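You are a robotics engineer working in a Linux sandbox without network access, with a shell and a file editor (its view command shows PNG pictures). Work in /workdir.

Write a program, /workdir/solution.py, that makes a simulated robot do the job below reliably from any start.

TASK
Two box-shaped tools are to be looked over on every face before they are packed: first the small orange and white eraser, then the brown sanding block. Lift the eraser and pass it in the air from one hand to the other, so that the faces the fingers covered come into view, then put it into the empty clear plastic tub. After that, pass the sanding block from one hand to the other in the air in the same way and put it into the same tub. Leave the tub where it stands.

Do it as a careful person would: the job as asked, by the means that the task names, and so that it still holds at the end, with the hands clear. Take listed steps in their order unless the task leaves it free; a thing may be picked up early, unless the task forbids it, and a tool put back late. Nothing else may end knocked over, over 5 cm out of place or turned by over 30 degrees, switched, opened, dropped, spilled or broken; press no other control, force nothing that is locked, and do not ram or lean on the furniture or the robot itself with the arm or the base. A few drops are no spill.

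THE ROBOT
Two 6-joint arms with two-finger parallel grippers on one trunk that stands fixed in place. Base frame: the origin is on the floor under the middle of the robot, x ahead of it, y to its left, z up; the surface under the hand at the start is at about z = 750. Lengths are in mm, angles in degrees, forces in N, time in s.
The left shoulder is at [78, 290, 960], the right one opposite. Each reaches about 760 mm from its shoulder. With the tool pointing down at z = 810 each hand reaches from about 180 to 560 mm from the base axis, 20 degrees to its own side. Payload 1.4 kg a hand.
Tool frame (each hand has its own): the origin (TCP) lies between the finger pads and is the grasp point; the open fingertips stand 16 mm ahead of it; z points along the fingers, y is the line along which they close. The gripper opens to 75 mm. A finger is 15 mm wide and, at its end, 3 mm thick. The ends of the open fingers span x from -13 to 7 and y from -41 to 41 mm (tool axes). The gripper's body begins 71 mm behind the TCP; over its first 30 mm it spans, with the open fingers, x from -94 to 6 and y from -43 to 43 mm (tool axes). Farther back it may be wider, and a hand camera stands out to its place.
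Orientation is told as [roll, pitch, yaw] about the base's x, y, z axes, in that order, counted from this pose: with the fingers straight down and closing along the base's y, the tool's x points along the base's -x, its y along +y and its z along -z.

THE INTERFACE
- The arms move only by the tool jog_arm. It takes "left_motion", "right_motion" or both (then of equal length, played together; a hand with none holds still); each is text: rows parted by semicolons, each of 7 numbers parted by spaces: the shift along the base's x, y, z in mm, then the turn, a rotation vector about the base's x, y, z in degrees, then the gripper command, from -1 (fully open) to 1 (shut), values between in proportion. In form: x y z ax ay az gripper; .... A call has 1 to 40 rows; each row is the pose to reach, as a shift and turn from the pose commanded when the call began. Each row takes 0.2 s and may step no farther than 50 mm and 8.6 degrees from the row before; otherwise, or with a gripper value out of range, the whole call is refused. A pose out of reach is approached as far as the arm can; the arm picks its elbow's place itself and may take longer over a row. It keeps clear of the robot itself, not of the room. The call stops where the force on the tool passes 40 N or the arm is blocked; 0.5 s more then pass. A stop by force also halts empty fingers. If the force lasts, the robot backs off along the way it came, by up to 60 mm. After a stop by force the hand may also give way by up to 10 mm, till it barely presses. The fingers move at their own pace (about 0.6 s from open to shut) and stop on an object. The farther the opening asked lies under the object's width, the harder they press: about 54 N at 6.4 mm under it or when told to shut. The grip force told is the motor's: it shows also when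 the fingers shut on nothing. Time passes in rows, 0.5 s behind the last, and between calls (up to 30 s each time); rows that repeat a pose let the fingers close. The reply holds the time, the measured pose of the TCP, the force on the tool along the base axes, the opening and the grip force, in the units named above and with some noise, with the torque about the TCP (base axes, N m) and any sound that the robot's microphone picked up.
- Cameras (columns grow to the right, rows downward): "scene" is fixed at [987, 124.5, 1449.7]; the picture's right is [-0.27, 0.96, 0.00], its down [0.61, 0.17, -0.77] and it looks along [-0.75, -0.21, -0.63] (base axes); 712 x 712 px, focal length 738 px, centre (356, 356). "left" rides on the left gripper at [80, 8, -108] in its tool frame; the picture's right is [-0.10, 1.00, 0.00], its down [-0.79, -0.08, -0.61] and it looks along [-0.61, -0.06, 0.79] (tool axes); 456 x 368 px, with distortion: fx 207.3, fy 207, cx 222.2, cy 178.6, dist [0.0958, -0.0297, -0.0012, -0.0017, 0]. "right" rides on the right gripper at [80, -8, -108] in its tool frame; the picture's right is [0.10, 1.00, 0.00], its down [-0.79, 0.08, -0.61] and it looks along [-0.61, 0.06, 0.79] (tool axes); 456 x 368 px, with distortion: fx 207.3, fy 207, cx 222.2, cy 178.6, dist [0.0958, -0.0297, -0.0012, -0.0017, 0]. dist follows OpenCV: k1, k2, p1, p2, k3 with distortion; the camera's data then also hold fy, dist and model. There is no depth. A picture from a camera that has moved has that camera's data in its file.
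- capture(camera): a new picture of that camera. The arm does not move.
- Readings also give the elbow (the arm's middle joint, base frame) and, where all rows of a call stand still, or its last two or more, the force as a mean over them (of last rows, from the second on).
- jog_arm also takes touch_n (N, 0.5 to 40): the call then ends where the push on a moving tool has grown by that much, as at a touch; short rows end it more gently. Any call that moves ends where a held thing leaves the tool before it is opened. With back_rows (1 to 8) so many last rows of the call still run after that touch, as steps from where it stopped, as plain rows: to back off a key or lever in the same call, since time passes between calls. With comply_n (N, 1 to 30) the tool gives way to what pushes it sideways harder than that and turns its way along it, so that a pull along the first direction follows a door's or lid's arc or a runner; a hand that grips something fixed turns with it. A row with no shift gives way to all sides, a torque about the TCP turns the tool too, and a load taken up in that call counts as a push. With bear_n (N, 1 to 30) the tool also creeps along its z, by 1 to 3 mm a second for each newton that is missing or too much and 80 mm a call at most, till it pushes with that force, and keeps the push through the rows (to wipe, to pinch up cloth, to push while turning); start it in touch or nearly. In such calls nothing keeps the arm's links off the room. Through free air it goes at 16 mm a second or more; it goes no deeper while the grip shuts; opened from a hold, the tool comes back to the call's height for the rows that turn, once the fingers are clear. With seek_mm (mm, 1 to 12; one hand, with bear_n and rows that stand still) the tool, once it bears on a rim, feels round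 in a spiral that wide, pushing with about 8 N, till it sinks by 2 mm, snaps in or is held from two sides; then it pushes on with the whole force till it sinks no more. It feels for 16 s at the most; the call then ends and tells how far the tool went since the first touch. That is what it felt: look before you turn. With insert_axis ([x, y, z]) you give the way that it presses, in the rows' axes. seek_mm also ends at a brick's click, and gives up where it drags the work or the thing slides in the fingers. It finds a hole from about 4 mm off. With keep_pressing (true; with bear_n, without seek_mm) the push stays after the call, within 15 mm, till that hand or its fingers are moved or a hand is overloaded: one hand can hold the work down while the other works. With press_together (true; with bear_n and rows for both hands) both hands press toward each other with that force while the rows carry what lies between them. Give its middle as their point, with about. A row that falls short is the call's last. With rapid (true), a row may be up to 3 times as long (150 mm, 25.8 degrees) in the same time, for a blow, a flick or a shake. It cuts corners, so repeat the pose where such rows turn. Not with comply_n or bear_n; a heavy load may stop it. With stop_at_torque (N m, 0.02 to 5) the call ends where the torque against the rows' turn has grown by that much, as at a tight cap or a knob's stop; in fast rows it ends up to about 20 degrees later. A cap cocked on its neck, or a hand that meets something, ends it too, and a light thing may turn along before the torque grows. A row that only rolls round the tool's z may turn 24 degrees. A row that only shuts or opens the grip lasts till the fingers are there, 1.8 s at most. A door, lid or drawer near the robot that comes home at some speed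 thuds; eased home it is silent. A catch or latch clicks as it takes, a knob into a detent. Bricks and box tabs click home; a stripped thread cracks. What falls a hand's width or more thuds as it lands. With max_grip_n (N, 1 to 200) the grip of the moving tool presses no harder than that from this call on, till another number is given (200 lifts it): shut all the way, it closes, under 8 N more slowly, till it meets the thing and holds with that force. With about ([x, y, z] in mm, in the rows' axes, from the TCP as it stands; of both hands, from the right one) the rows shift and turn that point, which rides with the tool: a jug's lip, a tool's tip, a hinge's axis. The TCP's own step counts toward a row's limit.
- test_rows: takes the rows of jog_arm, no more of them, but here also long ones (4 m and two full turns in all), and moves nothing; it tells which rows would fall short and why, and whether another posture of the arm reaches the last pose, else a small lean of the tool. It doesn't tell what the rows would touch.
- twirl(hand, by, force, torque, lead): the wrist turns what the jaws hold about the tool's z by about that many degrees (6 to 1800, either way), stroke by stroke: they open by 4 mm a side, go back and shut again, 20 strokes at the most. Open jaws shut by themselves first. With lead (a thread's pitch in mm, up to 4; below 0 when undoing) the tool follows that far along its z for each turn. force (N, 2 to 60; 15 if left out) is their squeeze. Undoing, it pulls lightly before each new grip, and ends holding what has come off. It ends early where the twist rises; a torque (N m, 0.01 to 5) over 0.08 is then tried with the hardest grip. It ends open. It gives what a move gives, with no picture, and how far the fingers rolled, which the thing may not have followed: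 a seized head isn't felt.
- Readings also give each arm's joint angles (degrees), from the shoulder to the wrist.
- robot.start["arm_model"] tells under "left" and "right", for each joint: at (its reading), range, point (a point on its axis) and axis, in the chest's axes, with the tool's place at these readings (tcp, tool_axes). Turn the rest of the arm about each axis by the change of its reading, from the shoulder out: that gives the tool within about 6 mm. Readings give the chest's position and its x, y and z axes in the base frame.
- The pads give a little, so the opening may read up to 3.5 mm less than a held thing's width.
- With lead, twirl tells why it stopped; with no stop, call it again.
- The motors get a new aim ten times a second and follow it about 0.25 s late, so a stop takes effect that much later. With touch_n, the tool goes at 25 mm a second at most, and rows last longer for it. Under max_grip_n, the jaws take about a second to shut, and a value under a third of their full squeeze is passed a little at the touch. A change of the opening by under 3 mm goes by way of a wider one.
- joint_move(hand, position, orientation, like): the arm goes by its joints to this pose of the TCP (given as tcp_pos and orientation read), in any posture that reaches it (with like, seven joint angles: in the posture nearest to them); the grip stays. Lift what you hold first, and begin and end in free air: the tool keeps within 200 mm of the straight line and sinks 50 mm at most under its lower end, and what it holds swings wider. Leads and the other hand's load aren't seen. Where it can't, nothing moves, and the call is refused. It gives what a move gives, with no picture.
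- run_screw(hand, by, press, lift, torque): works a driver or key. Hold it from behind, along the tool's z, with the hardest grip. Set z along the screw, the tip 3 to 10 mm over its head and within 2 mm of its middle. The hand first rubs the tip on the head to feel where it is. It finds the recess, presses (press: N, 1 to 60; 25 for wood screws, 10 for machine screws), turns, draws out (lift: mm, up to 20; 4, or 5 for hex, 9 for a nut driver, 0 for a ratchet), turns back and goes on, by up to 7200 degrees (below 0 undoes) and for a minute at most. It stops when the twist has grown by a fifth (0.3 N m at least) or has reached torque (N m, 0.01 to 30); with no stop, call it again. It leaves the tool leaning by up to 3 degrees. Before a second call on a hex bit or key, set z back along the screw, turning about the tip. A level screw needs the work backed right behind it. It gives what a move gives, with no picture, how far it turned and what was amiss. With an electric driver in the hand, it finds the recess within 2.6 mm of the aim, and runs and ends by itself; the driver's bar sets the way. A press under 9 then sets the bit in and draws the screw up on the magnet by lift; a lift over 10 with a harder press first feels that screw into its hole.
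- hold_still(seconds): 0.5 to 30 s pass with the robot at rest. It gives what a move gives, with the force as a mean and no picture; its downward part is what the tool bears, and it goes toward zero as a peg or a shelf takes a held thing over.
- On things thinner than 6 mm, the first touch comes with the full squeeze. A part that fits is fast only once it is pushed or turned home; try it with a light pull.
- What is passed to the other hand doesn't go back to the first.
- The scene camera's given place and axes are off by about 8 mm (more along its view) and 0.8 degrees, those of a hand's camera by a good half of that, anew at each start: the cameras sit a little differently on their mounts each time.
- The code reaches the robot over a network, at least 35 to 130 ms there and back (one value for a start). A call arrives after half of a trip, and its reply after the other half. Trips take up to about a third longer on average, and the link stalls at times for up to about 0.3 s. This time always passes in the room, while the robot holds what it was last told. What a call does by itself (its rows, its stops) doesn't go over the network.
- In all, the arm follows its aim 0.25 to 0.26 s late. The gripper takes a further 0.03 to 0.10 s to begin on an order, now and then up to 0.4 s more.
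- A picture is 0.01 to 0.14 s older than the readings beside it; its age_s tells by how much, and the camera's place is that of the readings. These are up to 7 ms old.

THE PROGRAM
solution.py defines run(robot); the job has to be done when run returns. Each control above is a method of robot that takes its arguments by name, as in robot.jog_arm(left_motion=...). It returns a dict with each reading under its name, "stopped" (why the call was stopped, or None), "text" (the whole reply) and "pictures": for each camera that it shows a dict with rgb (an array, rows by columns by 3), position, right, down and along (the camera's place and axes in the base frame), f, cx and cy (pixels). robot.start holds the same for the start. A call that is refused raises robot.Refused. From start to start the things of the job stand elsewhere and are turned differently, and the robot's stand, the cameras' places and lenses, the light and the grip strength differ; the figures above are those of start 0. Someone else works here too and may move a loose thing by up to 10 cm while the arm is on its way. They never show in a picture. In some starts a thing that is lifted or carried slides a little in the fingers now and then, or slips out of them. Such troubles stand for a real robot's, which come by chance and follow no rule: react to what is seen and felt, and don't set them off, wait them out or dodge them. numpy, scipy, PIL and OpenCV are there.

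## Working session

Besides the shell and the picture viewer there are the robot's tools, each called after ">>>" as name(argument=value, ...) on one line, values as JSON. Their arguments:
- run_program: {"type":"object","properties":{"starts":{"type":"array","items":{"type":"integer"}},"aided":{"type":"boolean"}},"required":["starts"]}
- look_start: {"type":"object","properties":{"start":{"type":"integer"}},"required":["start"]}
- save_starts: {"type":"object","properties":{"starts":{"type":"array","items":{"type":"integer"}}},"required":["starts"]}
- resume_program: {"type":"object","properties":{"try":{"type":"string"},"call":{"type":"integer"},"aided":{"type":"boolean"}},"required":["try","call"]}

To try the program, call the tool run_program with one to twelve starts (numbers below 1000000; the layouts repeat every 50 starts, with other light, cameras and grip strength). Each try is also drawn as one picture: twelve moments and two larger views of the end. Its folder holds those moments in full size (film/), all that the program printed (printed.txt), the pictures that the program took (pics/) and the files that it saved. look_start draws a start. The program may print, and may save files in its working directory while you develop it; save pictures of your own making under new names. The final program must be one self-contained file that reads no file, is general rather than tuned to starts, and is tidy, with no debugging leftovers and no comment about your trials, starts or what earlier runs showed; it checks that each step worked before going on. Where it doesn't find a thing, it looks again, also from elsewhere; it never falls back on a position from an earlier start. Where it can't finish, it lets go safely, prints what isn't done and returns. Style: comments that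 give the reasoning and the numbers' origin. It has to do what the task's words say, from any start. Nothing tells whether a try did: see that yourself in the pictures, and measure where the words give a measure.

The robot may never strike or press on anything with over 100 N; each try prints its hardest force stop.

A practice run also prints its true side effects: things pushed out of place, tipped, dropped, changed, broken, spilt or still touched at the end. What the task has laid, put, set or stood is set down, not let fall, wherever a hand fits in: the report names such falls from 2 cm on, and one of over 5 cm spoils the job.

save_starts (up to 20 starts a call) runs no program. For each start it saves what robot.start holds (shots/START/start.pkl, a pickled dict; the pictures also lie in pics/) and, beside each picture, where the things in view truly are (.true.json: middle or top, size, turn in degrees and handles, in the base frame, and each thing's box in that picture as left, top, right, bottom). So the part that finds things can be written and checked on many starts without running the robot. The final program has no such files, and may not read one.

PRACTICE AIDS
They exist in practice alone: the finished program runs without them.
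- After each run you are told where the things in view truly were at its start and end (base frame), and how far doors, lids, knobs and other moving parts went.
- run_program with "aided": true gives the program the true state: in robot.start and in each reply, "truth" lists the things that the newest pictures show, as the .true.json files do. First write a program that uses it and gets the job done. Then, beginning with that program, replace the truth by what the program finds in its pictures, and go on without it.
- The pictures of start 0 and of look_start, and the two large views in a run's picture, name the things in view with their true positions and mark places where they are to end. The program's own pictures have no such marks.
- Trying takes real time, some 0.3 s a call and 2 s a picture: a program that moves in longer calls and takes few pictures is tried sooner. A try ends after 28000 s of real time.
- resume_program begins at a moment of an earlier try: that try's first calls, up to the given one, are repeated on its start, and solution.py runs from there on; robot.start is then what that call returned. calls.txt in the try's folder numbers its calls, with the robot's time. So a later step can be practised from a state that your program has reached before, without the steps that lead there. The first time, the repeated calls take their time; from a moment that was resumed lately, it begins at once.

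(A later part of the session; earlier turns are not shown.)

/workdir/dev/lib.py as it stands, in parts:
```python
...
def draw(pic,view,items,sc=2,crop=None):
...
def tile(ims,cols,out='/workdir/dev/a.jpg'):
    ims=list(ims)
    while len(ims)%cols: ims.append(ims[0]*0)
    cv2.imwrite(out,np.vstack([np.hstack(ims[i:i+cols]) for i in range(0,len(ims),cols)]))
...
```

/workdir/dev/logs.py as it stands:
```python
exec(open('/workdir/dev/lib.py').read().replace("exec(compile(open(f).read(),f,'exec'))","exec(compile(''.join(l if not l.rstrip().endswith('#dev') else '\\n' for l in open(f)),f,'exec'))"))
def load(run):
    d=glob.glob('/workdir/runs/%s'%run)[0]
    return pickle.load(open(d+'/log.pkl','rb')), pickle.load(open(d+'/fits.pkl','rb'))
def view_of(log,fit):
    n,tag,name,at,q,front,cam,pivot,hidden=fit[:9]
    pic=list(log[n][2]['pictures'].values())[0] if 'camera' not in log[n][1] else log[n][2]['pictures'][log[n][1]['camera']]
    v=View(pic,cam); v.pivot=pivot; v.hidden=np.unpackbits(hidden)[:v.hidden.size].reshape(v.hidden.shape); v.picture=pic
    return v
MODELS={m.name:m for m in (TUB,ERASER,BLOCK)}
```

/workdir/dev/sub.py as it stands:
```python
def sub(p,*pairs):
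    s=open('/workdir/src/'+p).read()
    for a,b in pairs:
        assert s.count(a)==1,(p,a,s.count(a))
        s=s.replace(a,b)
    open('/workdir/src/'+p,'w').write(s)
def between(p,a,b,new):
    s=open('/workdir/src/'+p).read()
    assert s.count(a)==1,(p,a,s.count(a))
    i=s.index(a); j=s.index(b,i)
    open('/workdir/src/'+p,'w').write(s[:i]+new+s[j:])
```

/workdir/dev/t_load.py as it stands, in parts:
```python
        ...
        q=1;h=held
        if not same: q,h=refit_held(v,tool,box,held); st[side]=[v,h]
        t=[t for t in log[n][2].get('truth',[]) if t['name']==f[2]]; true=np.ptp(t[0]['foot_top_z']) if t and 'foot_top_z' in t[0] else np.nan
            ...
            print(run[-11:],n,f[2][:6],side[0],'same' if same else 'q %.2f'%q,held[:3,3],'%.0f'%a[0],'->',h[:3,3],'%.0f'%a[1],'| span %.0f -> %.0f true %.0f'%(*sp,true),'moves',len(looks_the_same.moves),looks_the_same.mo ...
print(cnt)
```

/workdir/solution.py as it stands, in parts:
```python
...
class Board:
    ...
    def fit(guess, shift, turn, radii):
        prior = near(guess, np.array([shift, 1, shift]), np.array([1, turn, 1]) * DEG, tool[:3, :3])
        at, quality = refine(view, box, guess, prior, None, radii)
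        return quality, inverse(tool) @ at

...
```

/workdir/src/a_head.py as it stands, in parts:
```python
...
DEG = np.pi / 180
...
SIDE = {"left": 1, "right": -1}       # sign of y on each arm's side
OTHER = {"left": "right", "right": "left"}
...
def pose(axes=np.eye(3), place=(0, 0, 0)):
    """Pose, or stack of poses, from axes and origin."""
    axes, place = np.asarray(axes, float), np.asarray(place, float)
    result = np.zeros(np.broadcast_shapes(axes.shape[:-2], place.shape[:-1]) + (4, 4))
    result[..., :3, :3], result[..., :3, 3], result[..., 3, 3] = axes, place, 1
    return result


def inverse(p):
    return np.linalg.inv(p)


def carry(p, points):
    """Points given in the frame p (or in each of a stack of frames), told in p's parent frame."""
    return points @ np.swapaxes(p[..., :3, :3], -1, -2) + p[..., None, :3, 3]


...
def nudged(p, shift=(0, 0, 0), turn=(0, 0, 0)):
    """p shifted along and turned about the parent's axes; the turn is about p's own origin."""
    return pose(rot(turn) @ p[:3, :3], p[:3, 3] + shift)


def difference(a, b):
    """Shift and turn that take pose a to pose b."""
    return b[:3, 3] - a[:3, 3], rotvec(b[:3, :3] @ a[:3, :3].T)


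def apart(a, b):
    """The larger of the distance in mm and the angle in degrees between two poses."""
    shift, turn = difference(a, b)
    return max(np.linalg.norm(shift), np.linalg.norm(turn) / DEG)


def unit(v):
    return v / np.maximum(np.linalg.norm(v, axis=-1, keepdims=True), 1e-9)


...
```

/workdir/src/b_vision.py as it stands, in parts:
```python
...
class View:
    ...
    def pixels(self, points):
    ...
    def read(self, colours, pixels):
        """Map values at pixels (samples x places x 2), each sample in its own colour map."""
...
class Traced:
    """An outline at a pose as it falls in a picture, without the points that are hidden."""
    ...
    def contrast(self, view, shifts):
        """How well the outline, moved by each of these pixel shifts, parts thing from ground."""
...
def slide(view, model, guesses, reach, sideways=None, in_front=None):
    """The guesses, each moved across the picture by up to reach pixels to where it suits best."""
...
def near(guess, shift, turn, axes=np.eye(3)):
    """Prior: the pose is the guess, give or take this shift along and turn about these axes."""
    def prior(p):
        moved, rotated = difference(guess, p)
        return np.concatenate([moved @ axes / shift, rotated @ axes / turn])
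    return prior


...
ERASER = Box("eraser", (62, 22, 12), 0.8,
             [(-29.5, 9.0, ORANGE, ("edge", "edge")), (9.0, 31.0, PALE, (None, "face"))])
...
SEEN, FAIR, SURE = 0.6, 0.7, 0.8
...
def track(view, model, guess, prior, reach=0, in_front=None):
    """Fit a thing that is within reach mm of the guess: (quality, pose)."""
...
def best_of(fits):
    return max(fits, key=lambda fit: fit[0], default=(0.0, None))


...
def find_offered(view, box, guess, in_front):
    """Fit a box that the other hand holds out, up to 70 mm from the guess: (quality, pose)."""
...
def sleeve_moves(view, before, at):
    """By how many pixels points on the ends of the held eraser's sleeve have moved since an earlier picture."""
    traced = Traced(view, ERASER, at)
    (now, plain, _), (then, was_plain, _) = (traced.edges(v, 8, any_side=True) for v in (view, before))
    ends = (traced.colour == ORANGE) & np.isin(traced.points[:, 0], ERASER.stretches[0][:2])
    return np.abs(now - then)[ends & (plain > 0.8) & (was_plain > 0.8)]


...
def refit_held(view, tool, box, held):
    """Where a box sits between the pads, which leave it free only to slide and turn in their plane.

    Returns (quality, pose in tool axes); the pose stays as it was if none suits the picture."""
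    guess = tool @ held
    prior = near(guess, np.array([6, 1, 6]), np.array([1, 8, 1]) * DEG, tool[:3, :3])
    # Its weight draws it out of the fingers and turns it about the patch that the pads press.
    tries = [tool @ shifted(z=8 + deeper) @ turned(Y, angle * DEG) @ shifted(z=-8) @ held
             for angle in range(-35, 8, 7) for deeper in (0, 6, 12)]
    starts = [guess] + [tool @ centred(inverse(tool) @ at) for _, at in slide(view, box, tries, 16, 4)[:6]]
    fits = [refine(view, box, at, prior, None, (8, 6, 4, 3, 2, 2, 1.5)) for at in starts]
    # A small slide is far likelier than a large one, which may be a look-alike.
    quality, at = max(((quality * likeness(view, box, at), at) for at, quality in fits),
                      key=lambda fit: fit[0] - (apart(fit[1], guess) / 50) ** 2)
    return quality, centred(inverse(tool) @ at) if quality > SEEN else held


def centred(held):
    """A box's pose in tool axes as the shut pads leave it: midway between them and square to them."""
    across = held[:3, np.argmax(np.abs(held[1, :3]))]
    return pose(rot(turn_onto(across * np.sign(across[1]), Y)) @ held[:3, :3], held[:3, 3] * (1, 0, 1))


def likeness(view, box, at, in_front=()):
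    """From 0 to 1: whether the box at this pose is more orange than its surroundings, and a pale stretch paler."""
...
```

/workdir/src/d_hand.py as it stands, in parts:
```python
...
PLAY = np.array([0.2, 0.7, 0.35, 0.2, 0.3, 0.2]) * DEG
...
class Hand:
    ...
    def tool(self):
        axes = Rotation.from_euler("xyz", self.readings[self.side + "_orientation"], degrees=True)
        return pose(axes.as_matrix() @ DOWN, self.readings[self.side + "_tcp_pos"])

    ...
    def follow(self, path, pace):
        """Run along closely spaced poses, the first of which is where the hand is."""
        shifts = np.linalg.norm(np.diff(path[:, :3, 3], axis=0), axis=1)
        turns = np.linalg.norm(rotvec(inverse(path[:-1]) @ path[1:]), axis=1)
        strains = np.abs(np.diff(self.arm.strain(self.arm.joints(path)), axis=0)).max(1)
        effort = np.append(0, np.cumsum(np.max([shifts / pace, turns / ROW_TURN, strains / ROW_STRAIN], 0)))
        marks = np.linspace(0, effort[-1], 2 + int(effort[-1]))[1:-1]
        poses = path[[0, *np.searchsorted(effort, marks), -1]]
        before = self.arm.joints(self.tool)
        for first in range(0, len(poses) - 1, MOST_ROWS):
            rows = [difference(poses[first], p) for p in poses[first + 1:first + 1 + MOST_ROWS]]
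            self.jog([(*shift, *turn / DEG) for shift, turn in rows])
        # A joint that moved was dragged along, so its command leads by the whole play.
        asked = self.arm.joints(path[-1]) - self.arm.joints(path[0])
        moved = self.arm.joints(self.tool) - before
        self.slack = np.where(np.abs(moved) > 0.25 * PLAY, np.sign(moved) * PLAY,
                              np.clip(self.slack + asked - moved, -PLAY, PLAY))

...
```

```bash
cd /workdir/dev; cat > ed.py <<'E'
exec(open('/workdir/dev/sub.py').read())
sub('b_vision.py',('''    quality, at = max(((quality * likeness(view, box, at), at) for at, quality in fits),
                      key=lambda fit: fit[0] - (apart(fit[1], guess) / 50) ** 2)
''','''    at, quality = max(fits, key=lambda fit: fit[1] - (apart(fit[0], guess) / 50) ** 2)
'''))
E
python3 ed.py; sed -i "s/^print(cnt)/print(cnt); tile(ims,5)/; s/^cnt={}/cnt={}; ims=[]/; s/^        if not same: q,h=refit_held(v,tool,box,held); st\[side\]=\[v,h\]/        if not same: q,h=refit_held(v,tool,box,held); st[side]=[v,h]; im=draw(v.picture,v,[(box,tool@h,None)],2)[:560,220:720]; cv2.putText(im,'%s %d %.2f'%(run[-11:],n,q),(5,540),0,1,(0,255,255),2); ims.append(cv2.resize(im,None,fx=.72,fy=.72,interpolation=cv2.INTER_AREA))/" t_load.py; python3 t_load.py '01[467]*'
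```

```text
/014_start6 58 eraser l q 0.87 [22. -0.  2.] 18 -> [20.  0.  6.] 19 | span 59 -> 59 true 62 moves 10 [0.1, 0.5, 2.5]
/014_start6 147 sandin l q 0.46 [28.  0.  4.] -2 -> [28.  0.  4.] -2 | span 68 -> 68 true 69 moves 40 [4, 8, 9]
/014_start6 156 sandin l q 0.49 [28.  0.  4.] -2 -> [28.  0.  4.] -2 | span 68 -> 68 true 79 moves 40 [3, 7, 8]
/014_start6 158 sandin l q 0.83 [28.  0.  4.] -2 -> [39.  0. 22.] -20 | span 128 -> 128 true 130 moves 0 
016_start23 107 sandin l q 0.97 [26.  0.  5.] 0 -> [29.  0.  8.] -3 | span 130 -> 130 true 129 moves 21 [5, 10, 12]
016_start23 133 sandin r q 0.88 [20.  0.  6.] 13 -> [20.  0.  8.] 8 | span 64 -> 71 true 74 moves 8 [4, 10, 12]
017_start10 38 eraser l q 0.71 [14. -0.  7.] 7 -> [14.  0. 10.] 3 | span 43 -> 46 true 45 moves 15 [0.2, 3.2, 6.4]
017_start10 145 sandin r q 0.62 [38.  0. -8.] 25 -> [37.  0.  1.] 17 | span 78 -> 91 true 90 moves 0 
017_start10 152 sandin r q 0.89 [37.  0.  1.] 17 -> [31.  0.  3.] 12 | span 67 -> 76 true 71 moves 22 [1, 8, 10]
017_start10 171 sandin r q 0.30 [31.  0.  3.] 12 -> [31.  0.  3.] 12 | span 84 -> 84 true 89 moves 0 
017_start37 147 sandin r q 0.95 [28.  0.  5.] 14 -> [30.  0.  4.] 18 | span 127 -> 127 true 126 moves 27 [1, 5, 8]
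/017_start6 76 eraser l q 0.72 [23.  0.  3.] 19 -> [23.  0. 11.] 33 | span 30 -> 31 true 26 moves 8 [3.3, 3.5, 3.6]
/017_start6 95 eraser l same [23.  0. 11.] 33 -> [23.  0. 11.] 33 | span 26 -> 26 true 36 moves 8 [0.0, 0.1, 0.2]
/017_start6 99 eraser l same [23.  0. 11.] 33 -> [23.  0. 11.] 33 | span 26 -> 26 true 36 moves 9 [0.0, 0.0, 0.2]
/017_start6 103 eraser l same [23.  0. 11.] 33 -> [23.  0. 11.] 33 | span 26 -> 26 true 36 moves 9 [0.0, 0.1, 1.3]
/017_start7 178 sandin r q 0.81 [32.  0. -6.] 25 -> [36.  0. -9.] 28 | span 129 -> 129 true 129 moves 35 [1, 7, 10]
{('eraser', np.True_): 188, ('sanding block', np.True_): 111, ('sanding block', np.False_): 14, ('eraser', np.False_): 6}
```

View /workdir/dev/a.jpg

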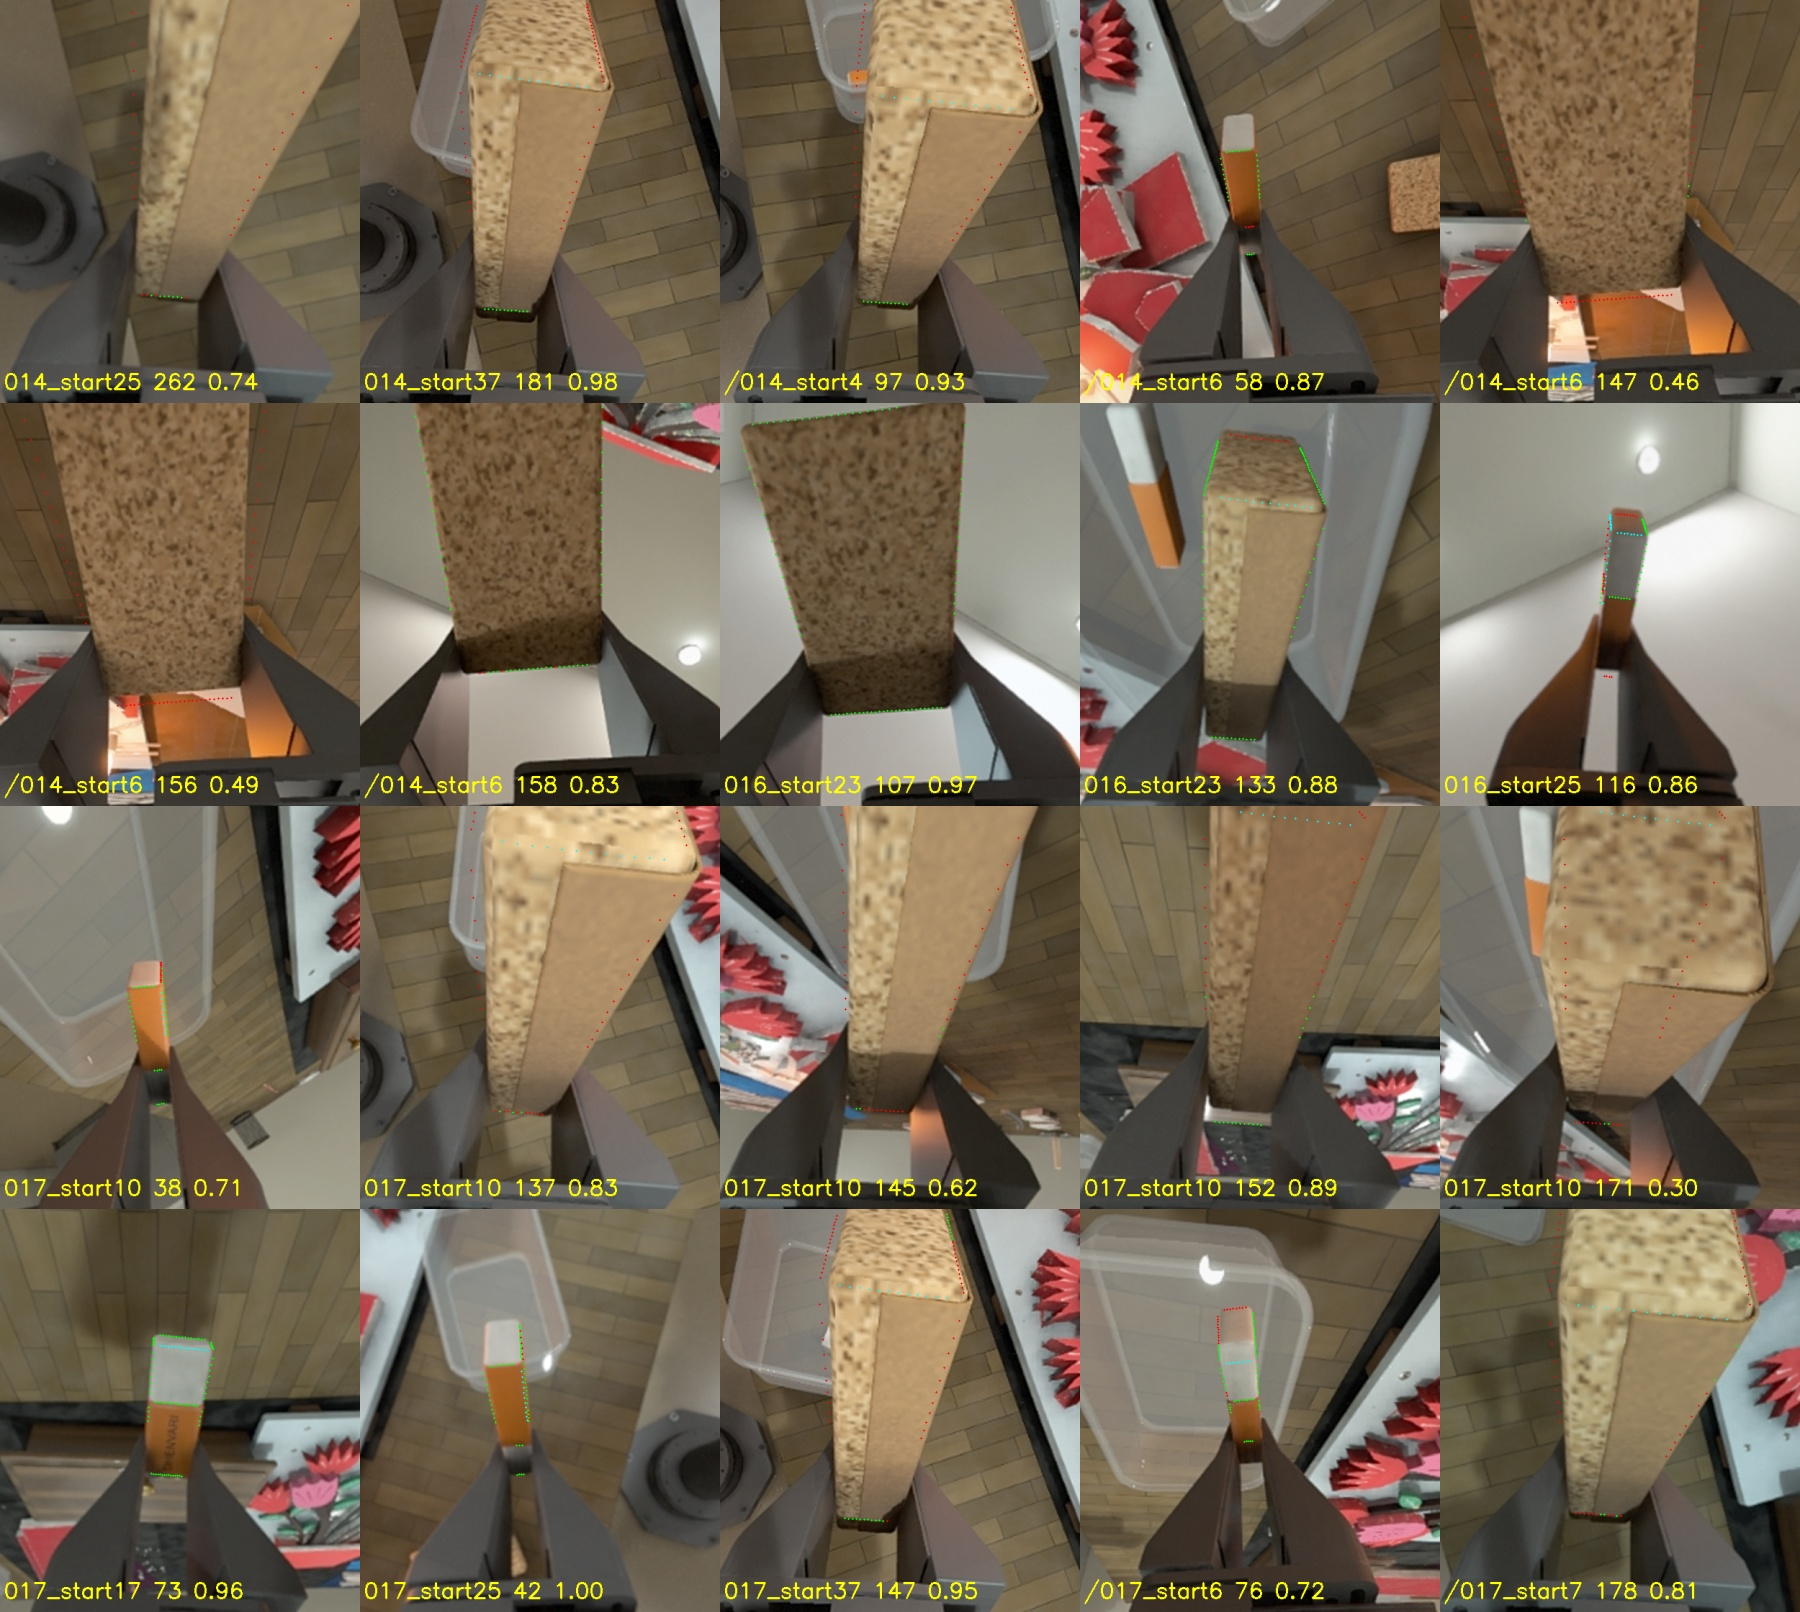

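```bash
cd /workdir/dev; cat > ed.py <<'E'
exec(open('/workdir/dev/sub.py').read())
between('b_vision.py',"    # A small slide is far likelier","\n\ndef centred(",'''    # A small slide is far likelier than a large one, and a turn against its weight is a false fit.
    at, quality = max((fit for fit in fits if difference(guess, fit[0])[1] @ tool[:3, 1] < 7 * DEG),
                      key=lambda fit: fit[1] - (apart(fit[0], guess) / 50) ** 2, default=(guess, 0.0))
    return quality, centred(inverse(tool) @ at) if quality > SEEN else held
''')
sub('d_hand.py',('''        self.slack = np.where(np.abs(moved) > 0.25 * PLAY, np.sign(moved) * PLAY,''','''        self.slack = np.where(moved * np.sign(asked) > 0.25 * PLAY, np.sign(moved) * PLAY,'''))
E
python3 ed.py; cat > t1.py <<'E'
exec(open('/workdir/dev/logs.py').read())
log,fits=load('017_start17')
ims=[]
for f in [f for f in fits if f[1]=='pass'][:4]:
    v=view_of(log,f); v.aloft=True; box=ERASER; g=f[9]
    t=[t for t in log[f[0]][2]['truth'] if 'eraser' in t['name']][0]
    true=pose(g[:3,:3],t['centre'])
    best=(0,None)
    for dx in (-12,0,12):
      for dy in (-12,0,12):
        for dz in (-20,0,20):
            q,at=track(v,box,nudged(true,(dx,dy,dz)),near(true,20,6*DEG),8,f[5])
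            q*=likeness(v,box,at,f[5])
            if q>best[0]: best=(q,at)
    q,at=best
    tr=Traced(v,box,at,f[5])
    print(f[0],'guess',g[:3,3],'true',t['centre'],'fit',at[:3,3],'q %.2f'%q,'like',likeness(v,box,at,f[5]),'contrast',tr.contrast(v,np.zeros((1,2))),'n orange',(tr.colour==0).sum(),len(tr.colour),'px guess',v.pixels(g[:3,3]),'px fit',v.pixels(at[:3,3]))
    im=draw(v.picture,v,[(box,at,f[5]),(box,g,f[5])],6)
    for p in f[5]: cv2.polylines(im,[cv2.convexHull(np.rint(v.pixels(carry(at,p))*6+2.5).astype(np.int32))],True,(255,0,255))
    ims.append(im[60:960,1000:1900])
tile(ims,2)
E
python3 t1.py
```

```text
22 guess [504.8 206.  977.6] true [518.0, 203.0, 953.0] fit [513.6 197.9 953.6] q 0.80 like 1.0 contrast [0.6] n orange 38 87 px guess [214.   85.5] px fit [214.1  91.5]
24 guess [504.8 206.  977.6] true [518.0, 203.0, 953.0] fit [513.1 198.7 952.3] q 0.88 like 1.0 contrast [0.5] n orange 38 87 px guess [219.2  84.4] px fit [219.1  91.4]
33 guess [495.1 202.7 979.2] true [509.0, 199.0, 956.0] fit [503.4 194.7 957.4] q 0.91 like 1.0 contrast [0.5] n orange 38 87 px guess [213.5  86.7] px fit [213.1  91. ]
35 guess [495.1 202.7 979.2] true [509.0, 199.0, 955.0] fit [502.9 193.5 954.6] q 0.93 like 1.0 contrast [0.5] n orange 38 87 px guess [217.1  81.9] px fit [217.3  87.2]
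```

View /workdir/dev/a.jpg

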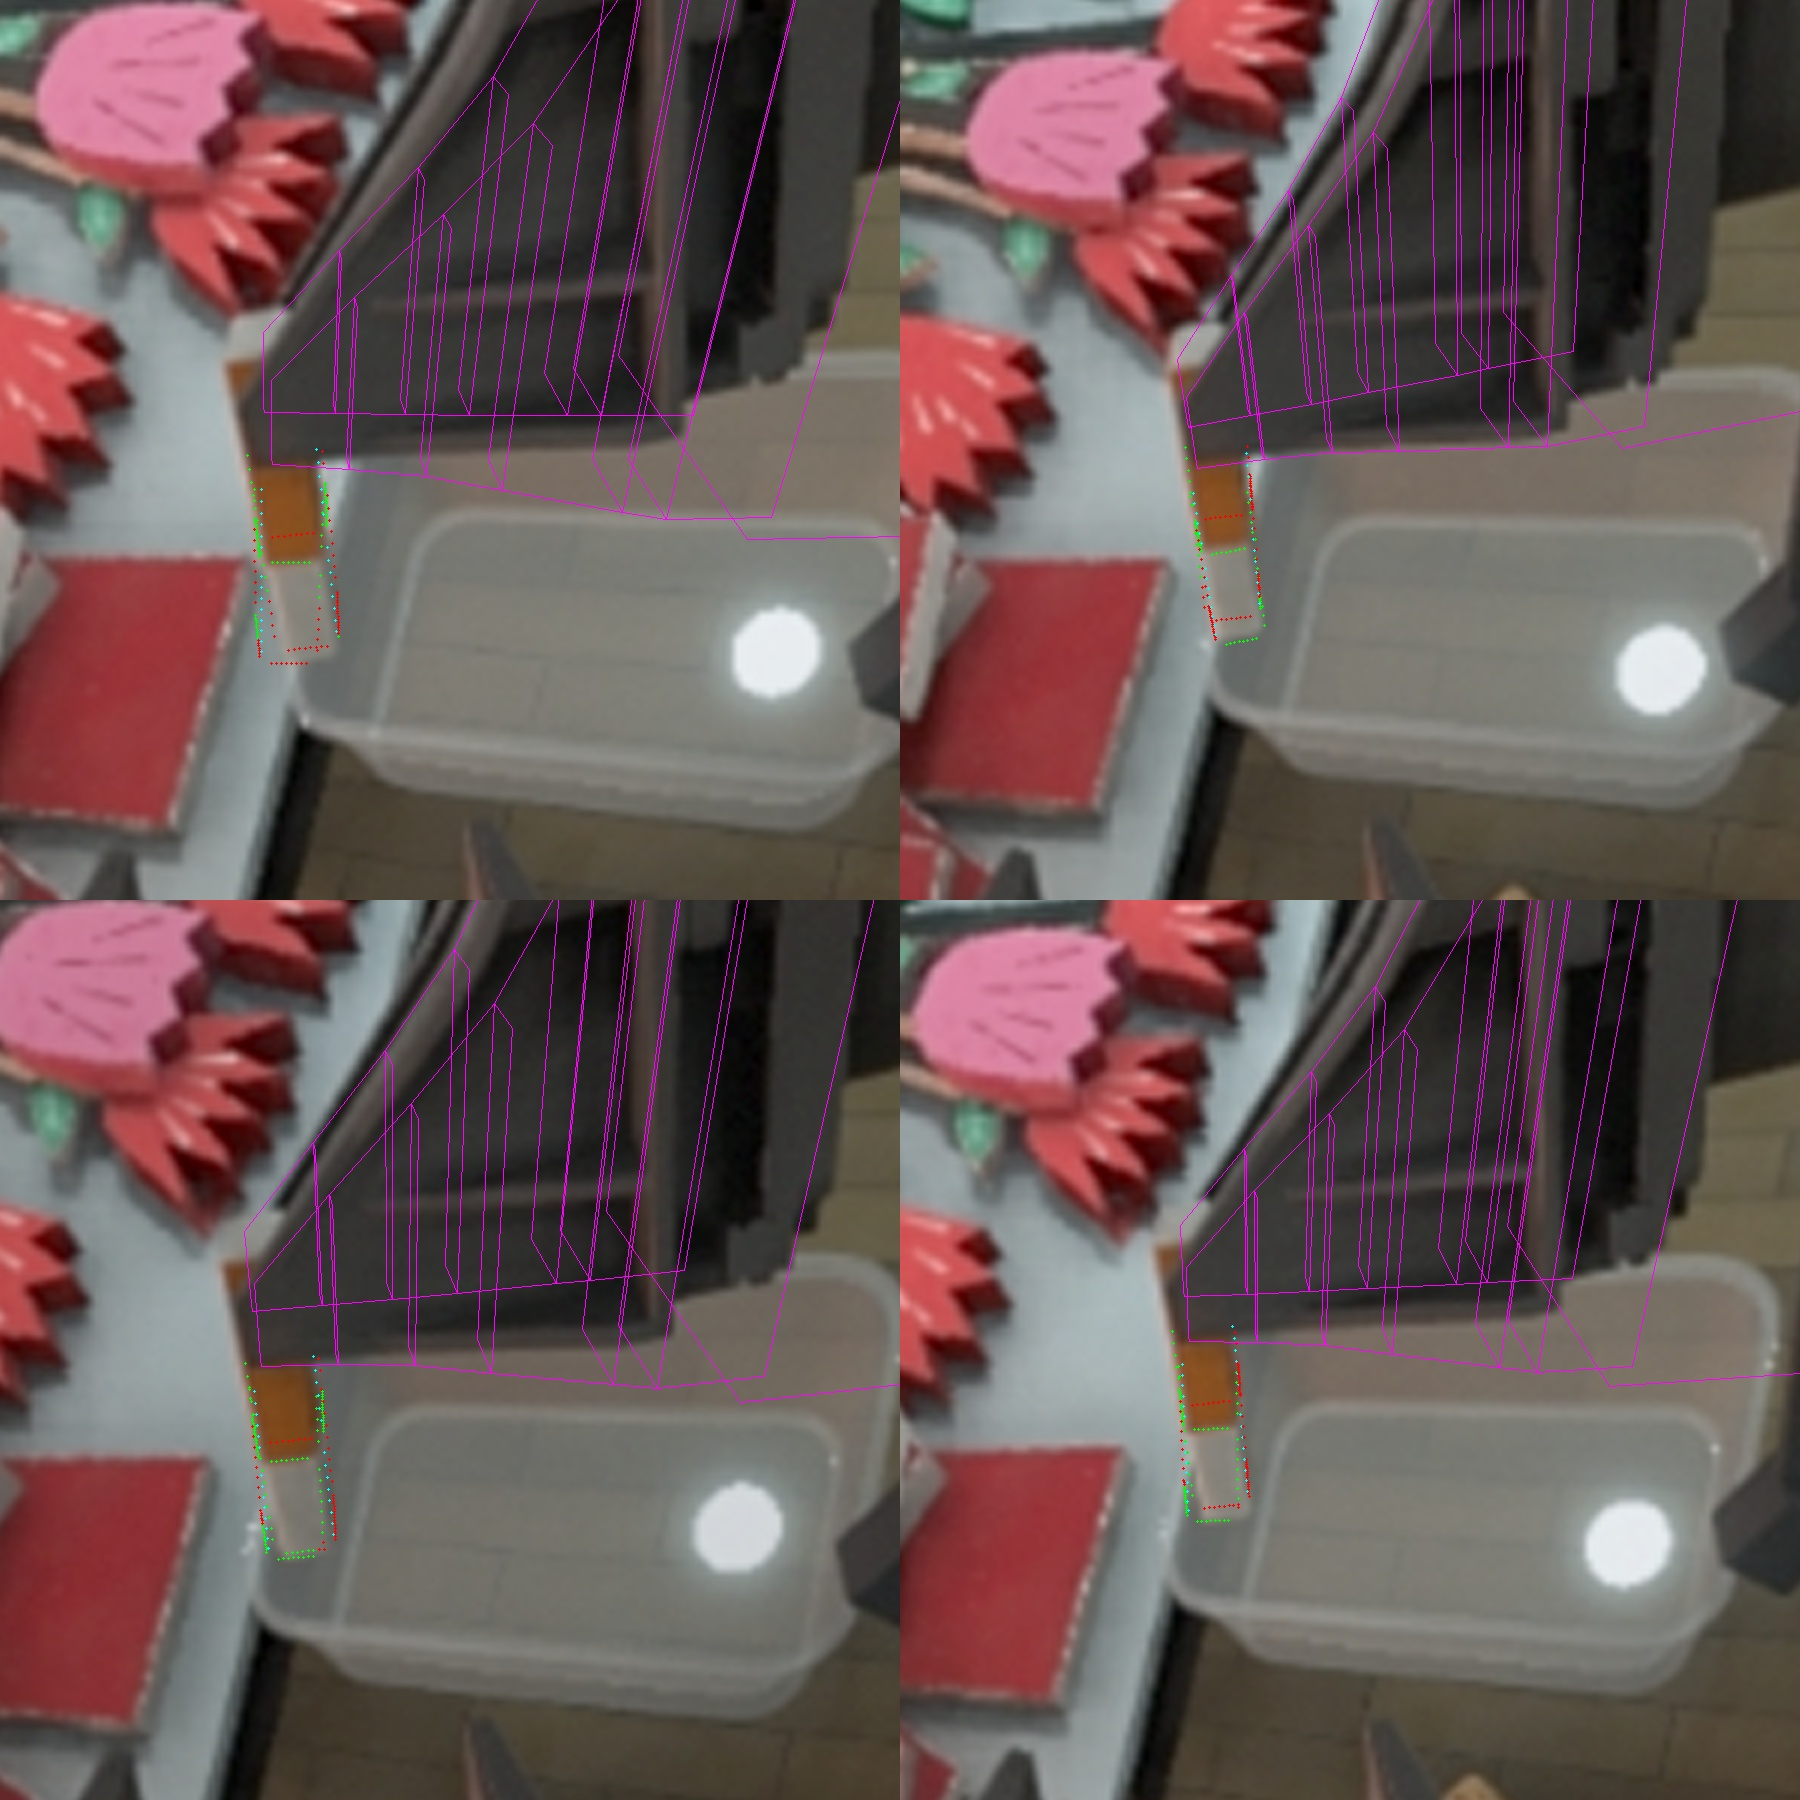

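```bash
cd /workdir/dev; cat > ed.py <<'E'
exec(open('/workdir/dev/sub.py').read())
between('b_vision.py','def find_offered(','def sleeve_moves(','''def find_offered(view, box, guess, in_front):
    """Fit a box that the other hand holds out, up to 70 mm from the guess: (quality, pose)."""
    def likeliest_of(tries, reach, count):
        found = [(score * likeness(view, box, at, in_front), at) for score, at in slide(view, box, tries, reach, None, in_front)]
        return [at for _, at in sorted(found, key=lambda item: -item[0])[:count]]

    # First the place in the picture, cell by cell, since clutter may have stronger edges; then depth and turn.
    across, sight = view.camera[:3, :2], unit(guess[:3, 3] - view.camera[:3, 3])
    places = likeliest_of([nudged(guess, across @ cell + depth * sight) for depth in (-40, 0, 40)
                           for cell in itertools.product(range(-56, 57, 28), repeat=2)], 16, 4)
    starts = likeliest_of([nudged(at, depth * unit(at[:3, 3] - view.camera[:3, 3]), angle * DEG * sight)
                           for at in places for depth in (-20, 0, 20) for angle in (-7, 0, 7)], 6, 6)
    fits = [track(view, box, at, near(pose(guess[:3, :3], at[:3, 3]), 20, 5 * DEG), 0, in_front) for at in starts]
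    return best_of((quality * likeness(view, box, at, in_front), at) for quality, at in fits)


''')
E
python3 ed.py; cat > t_offer.py <<'E'
exec(open('/workdir/dev/logs.py').read())
import time
np.set_printoptions(precision=0,suppress=True,linewidth=200)
rng=np.random.default_rng(0)
for run in sorted(sum((glob.glob('/workdir/runs/'+a) for a in sys.argv[1:]),[])):
    try: log,fits=load(run.split('/')[-1])
    except Exception as e: continue
    for f in [f for f in fits if f[1]=='pass' and len(f)>9 and f[9] is not None][:6]:
        n=f[0]; r=log[n][2]; t=[t for t in r.get('truth',[]) if f[2] in t['name']]
        c=np.array(t[0]['centre']) if t else f[3][:3,3]
        v=view_of(log,f); v.aloft=True; box=MODELS[f[2]]; t0=time.time()
        q0,ref=find_offered(v,box,f[9],f[5]); out=[]
        sg=SIDE[OTHER[log[n][1]['camera']]]
        for k in (-55,55):
            g=pose(f[9][:3,:3],ref[:3,3]+k*np.array([.6,.2*sg,-.77])+rng.normal(0,8,3))
            q,at=find_offered(v,box,g,f[5]); out.append('%.2f/%.0f'%(q,np.linalg.norm(at[:3,3]-ref[:3,3])))
        print(run[-11:],n,f[2][:6],'was %.2f now %.2f'%(f[4],q0),'moved %.0f'%np.linalg.norm(ref[:3,3]-f[3][:3,3]),'seen-true',ref[:3,3]-c,'turn',difference(f[9],ref)[1]/DEG,*out,'%.1fs'%((time.time()-t0)/3),flush=True)
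E
(python3 t_offer.py '016*' > o1.txt &  python3 t_offer.py '017*' > o2.txt; wait); cat o1.txt o2.txt
```

```text
016_start23 52 eraser was 1.00 now 0.99 moved 0 seen-true [-2. -3. -6.] turn [ 2. -7. -1.] 0.97/0 0.82/1 1.9s
016_start23 54 eraser was 0.97 now 0.93 moved 52 seen-true [ 12.  -7. -34.] turn [ 0. -2. -1.] 0.89/9 0.89/1 1.9s
016_start23 110 sandin was 1.00 now 1.00 moved 0 seen-true [ 2.  2. -6.] turn [4. 2. 0.] 1.00/0 1.00/0 1.7s
016_start23 112 sandin was 1.00 now 1.00 moved 0 seen-true [ 4.  2. -6.] turn [3. 3. 1.] 0.97/2 0.97/1 1.6s
016_start25 119 eraser was 0.69 now 0.67 moved 98 seen-true [-7. -3. 15.] turn [ 0. -4. -4.] 0.67/2 0.67/2 1.5s
016_start25 121 eraser was 0.64 now 0.64 moved 0 seen-true [-4.  0. 15.] turn [ 0. -4. -3.] 0.64/2 0.64/2 1.5s
016_start25 130 eraser was 0.70 now 0.76 moved 8 seen-true [-8. -1. 17.] turn [-1.  3. -4.] 0.75/1 0.75/2 1.5s
016_start25 132 eraser was 0.69 now 0.76 moved 9 seen-true [-7.  5. 22.] turn [-2.  2. -4.] 0.76/1 0.75/7 1.4s
016_start25 141 eraser was 0.77 now 0.78 moved 2 seen-true [-8.  0. 18.] turn [ 0. -8. -4.] 0.79/0 0.79/1 1.5s
016_start25 143 eraser was 0.65 now 0.68 moved 42 seen-true [-9. -4. 14.] turn [ 1. -8. -5.] 0.65/43 0.71/38 1.5s
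016_start28 64 eraser was 0.98 now 0.99 moved 1 seen-true [-1. -6. -8.] turn [ 3. -2.  1.] 0.98/12 0.98/3 1.4s
016_start28 66 eraser was 0.95 now 0.97 moved 12 seen-true [-1. -3. -5.] turn [ 2. -2. -0.] 0.97/2 0.97/12 1.3s
016_start28 124 sandin was 1.00 now 1.00 moved 0 seen-true [ 3.  6. -1.] turn [ 2.  2. -2.] 1.00/0 1.00/0 1.3s
016_start28 126 sandin was 1.00 now 1.00 moved 1 seen-true [ 4.  4. -4.] turn [ 2.  3. -2.] 1.00/1 1.00/0 1.3s
/016_start3 68 eraser was 1.00 now 0.87 moved 5 seen-true [-1. -6.  1.] turn [ 3. -2. -2.] 0.86/7 0.94/4 2.0s
/016_start3 70 eraser was 1.00 now 1.00 moved 0 seen-true [-2. -6.  3.] turn [ 3. -2. -3.] 1.00/1 1.00/0 1.7s
/016_start3 124 sandin was 1.00 now 1.00 moved 1 seen-true [ 3. 10. -5.] turn [-3.  1. -2.] 1.00/1 1.00/1 1.4s
/016_start3 126 sandin was 0.96 now 0.96 moved 0 seen-true [ 3.  5. -7.] turn [-1.  1.  0.] 0.96/0 0.96/0 1.5s
016_start37 68 eraser was 1.00 now 1.00 moved 1 seen-true [  7. -15. -16.] turn [-4.  4.  0.] 1.00/9 1.00/8 1.7s
016_start37 70 eraser was 1.00 now 1.00 moved 1 seen-true [ 2. -3.  2.] turn [-10.  -1.  -0.] 1.00/0 1.00/0 1.4s
016_start37 132 sandin was 0.95 now 0.95 moved 1 seen-true [14. -8.  4.] turn [-1.  3. -6.] 0.95/0 0.95/0 1.6s
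016_start37 134 sandin was 0.87 now 0.91 moved 2 seen-true [ 9. -7.  6.] turn [-0.  3. -4.] 0.87/1 0.86/2 1.8s
017_start10 21 eraser was 1.00 now 1.00 moved 0 seen-true [ 2.  6. 19.] turn [-1. -2.  1.] 1.00/1 1.00/1 1.9s
017_start10 23 eraser was 1.00 now 1.00 moved 4 seen-true [ 1.  5. 18.] turn [-1. -2.  0.] 1.00/4 1.00/4 2.0s
017_start10 119 sandin was 1.00 now 1.00 moved 1 seen-true [1. 9. 1.] turn [ 1. -3.  2.] 1.00/0 1.00/0 1.7s
017_start10 121 sandin was 1.00 now 1.00 moved 0 seen-true [-2.  6.  3.] turn [ 0. -1.  3.] 1.00/0 1.00/0 1.7s
017_start17 22 eraser was 0.22 now 0.74 moved 88 seen-true [-5. -4.  3.] turn [-1. -1.  1.] 0.74/10 0.75/6 2.0s
017_start17 24 eraser was 0.03 now 0.86 moved 97 seen-true [-5. -5.  1.] turn [-1.  1.  2.] 0.82/10 0.86/0 2.0s
017_start17 33 eraser was 0.08 now 0.81 moved 87 seen-true [-6. -4.  2.] turn [-1. -1. -2.] 0.81/14 0.66/121 2.0s
017_start17 35 eraser was 0.17 now 0.84 moved 96 seen-true [-4. -8. -6.] turn [-0.  1. -0.] 0.85/16 0.91/2 2.0s
017_start17 44 eraser was 0.08 now 0.79 moved 84 seen-true [ -0. -12. -11.] turn [ 1.  0. -1.] 0.80/4 0.79/2 1.8s
017_start17 46 eraser was 0.08 now 0.78 moved 108 seen-true [-4. -9. -4.] turn [ 1. -0. -3.] 0.78/4 0.78/1 1.6s
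017_start25 24 eraser was 0.96 now 0.96 moved 1 seen-true [-8.  3. 19.] turn [-1. -8. -3.] 0.95/2 0.95/1 1.5s
017_start25 26 eraser was 0.98 now 0.98 moved 12 seen-true [-8. -4.  9.] turn [ 2. -6. -5.] 0.97/4 0.98/0 1.5s
017_start25 81 sandin was 0.98 now 0.98 moved 1 seen-true [3. 4. 2.] turn [-2.  4.  1.] 0.98/2 0.98/1 1.4s
017_start25 83 sandin was 1.00 now 1.00 moved 0 seen-true [ 2.  3. -1.] turn [-3.  4.  1.] 0.36/89 1.00/1 1.4s
017_start37 66 eraser was 1.00 now 1.00 moved 2 seen-true [  8. -10.  -1.] turn [-7.  2.  1.] 1.00/1 1.00/3 2.0s
017_start37 68 eraser was 0.96 now 0.96 moved 2 seen-true [ 6. -3.  3.] turn [-8. -1.  1.] 0.96/1 0.96/1 1.7s
017_start37 127 sandin was 0.99 now 0.99 moved 0 seen-true [13. -9.  3.] turn [-2.  4. -5.] 0.99/0 0.99/0 1.5s
017_start37 129 sandin was 0.88 now 0.89 moved 0 seen-true [10. -8.  4.] turn [-2.  4. -4.] 0.89/0 0.89/0 1.5s
/017_start6 57 eraser was 0.91 now 0.91 moved 1 seen-true [-9.  4. -2.] turn [  8. -10.   2.] 0.91/0 0.91/0 2.1s
/017_start6 59 eraser was 0.91 now 0.71 moved 2 seen-true [-10.   2.  13.] turn [ 5. -8. -0.] 0.92/3 0.91/2 1.8s
/017_start6 140 sandin was 1.00 now 1.00 moved 0 seen-true [-4.  7. -4.] turn [7. 3. 4.] 1.00/0 1.00/0 1.7s
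/017_start6 142 sandin was 1.00 now 1.00 moved 1 seen-true [-1.  7. -5.] turn [3. 3. 0.] 1.00/0 1.00/0 1.5s
/017_start7 27 eraser was 1.00 now 1.00 moved 1 seen-true [-4. -6.  2.] turn [ 3. -5. -1.] 0.89/23 1.00/9 1.7s
/017_start7 29 eraser was 1.00 now 1.00 moved 0 seen-true [-5. -4.  5.] turn [ 2. -4. -4.] 0.89/13 1.00/2 1.8s
/017_start7 164 sandin was 1.00 now 1.00 moved 0 seen-true [-7. 10. -6.] turn [-4. -4.  3.] 1.00/0 1.00/0 1.3s
/017_start7 166 sandin was 1.00 now 1.00 moved 1 seen-true [-6.  9. -6.] turn [-6. -4.  2.] 1.00/1 0.70/99 1.1s
```

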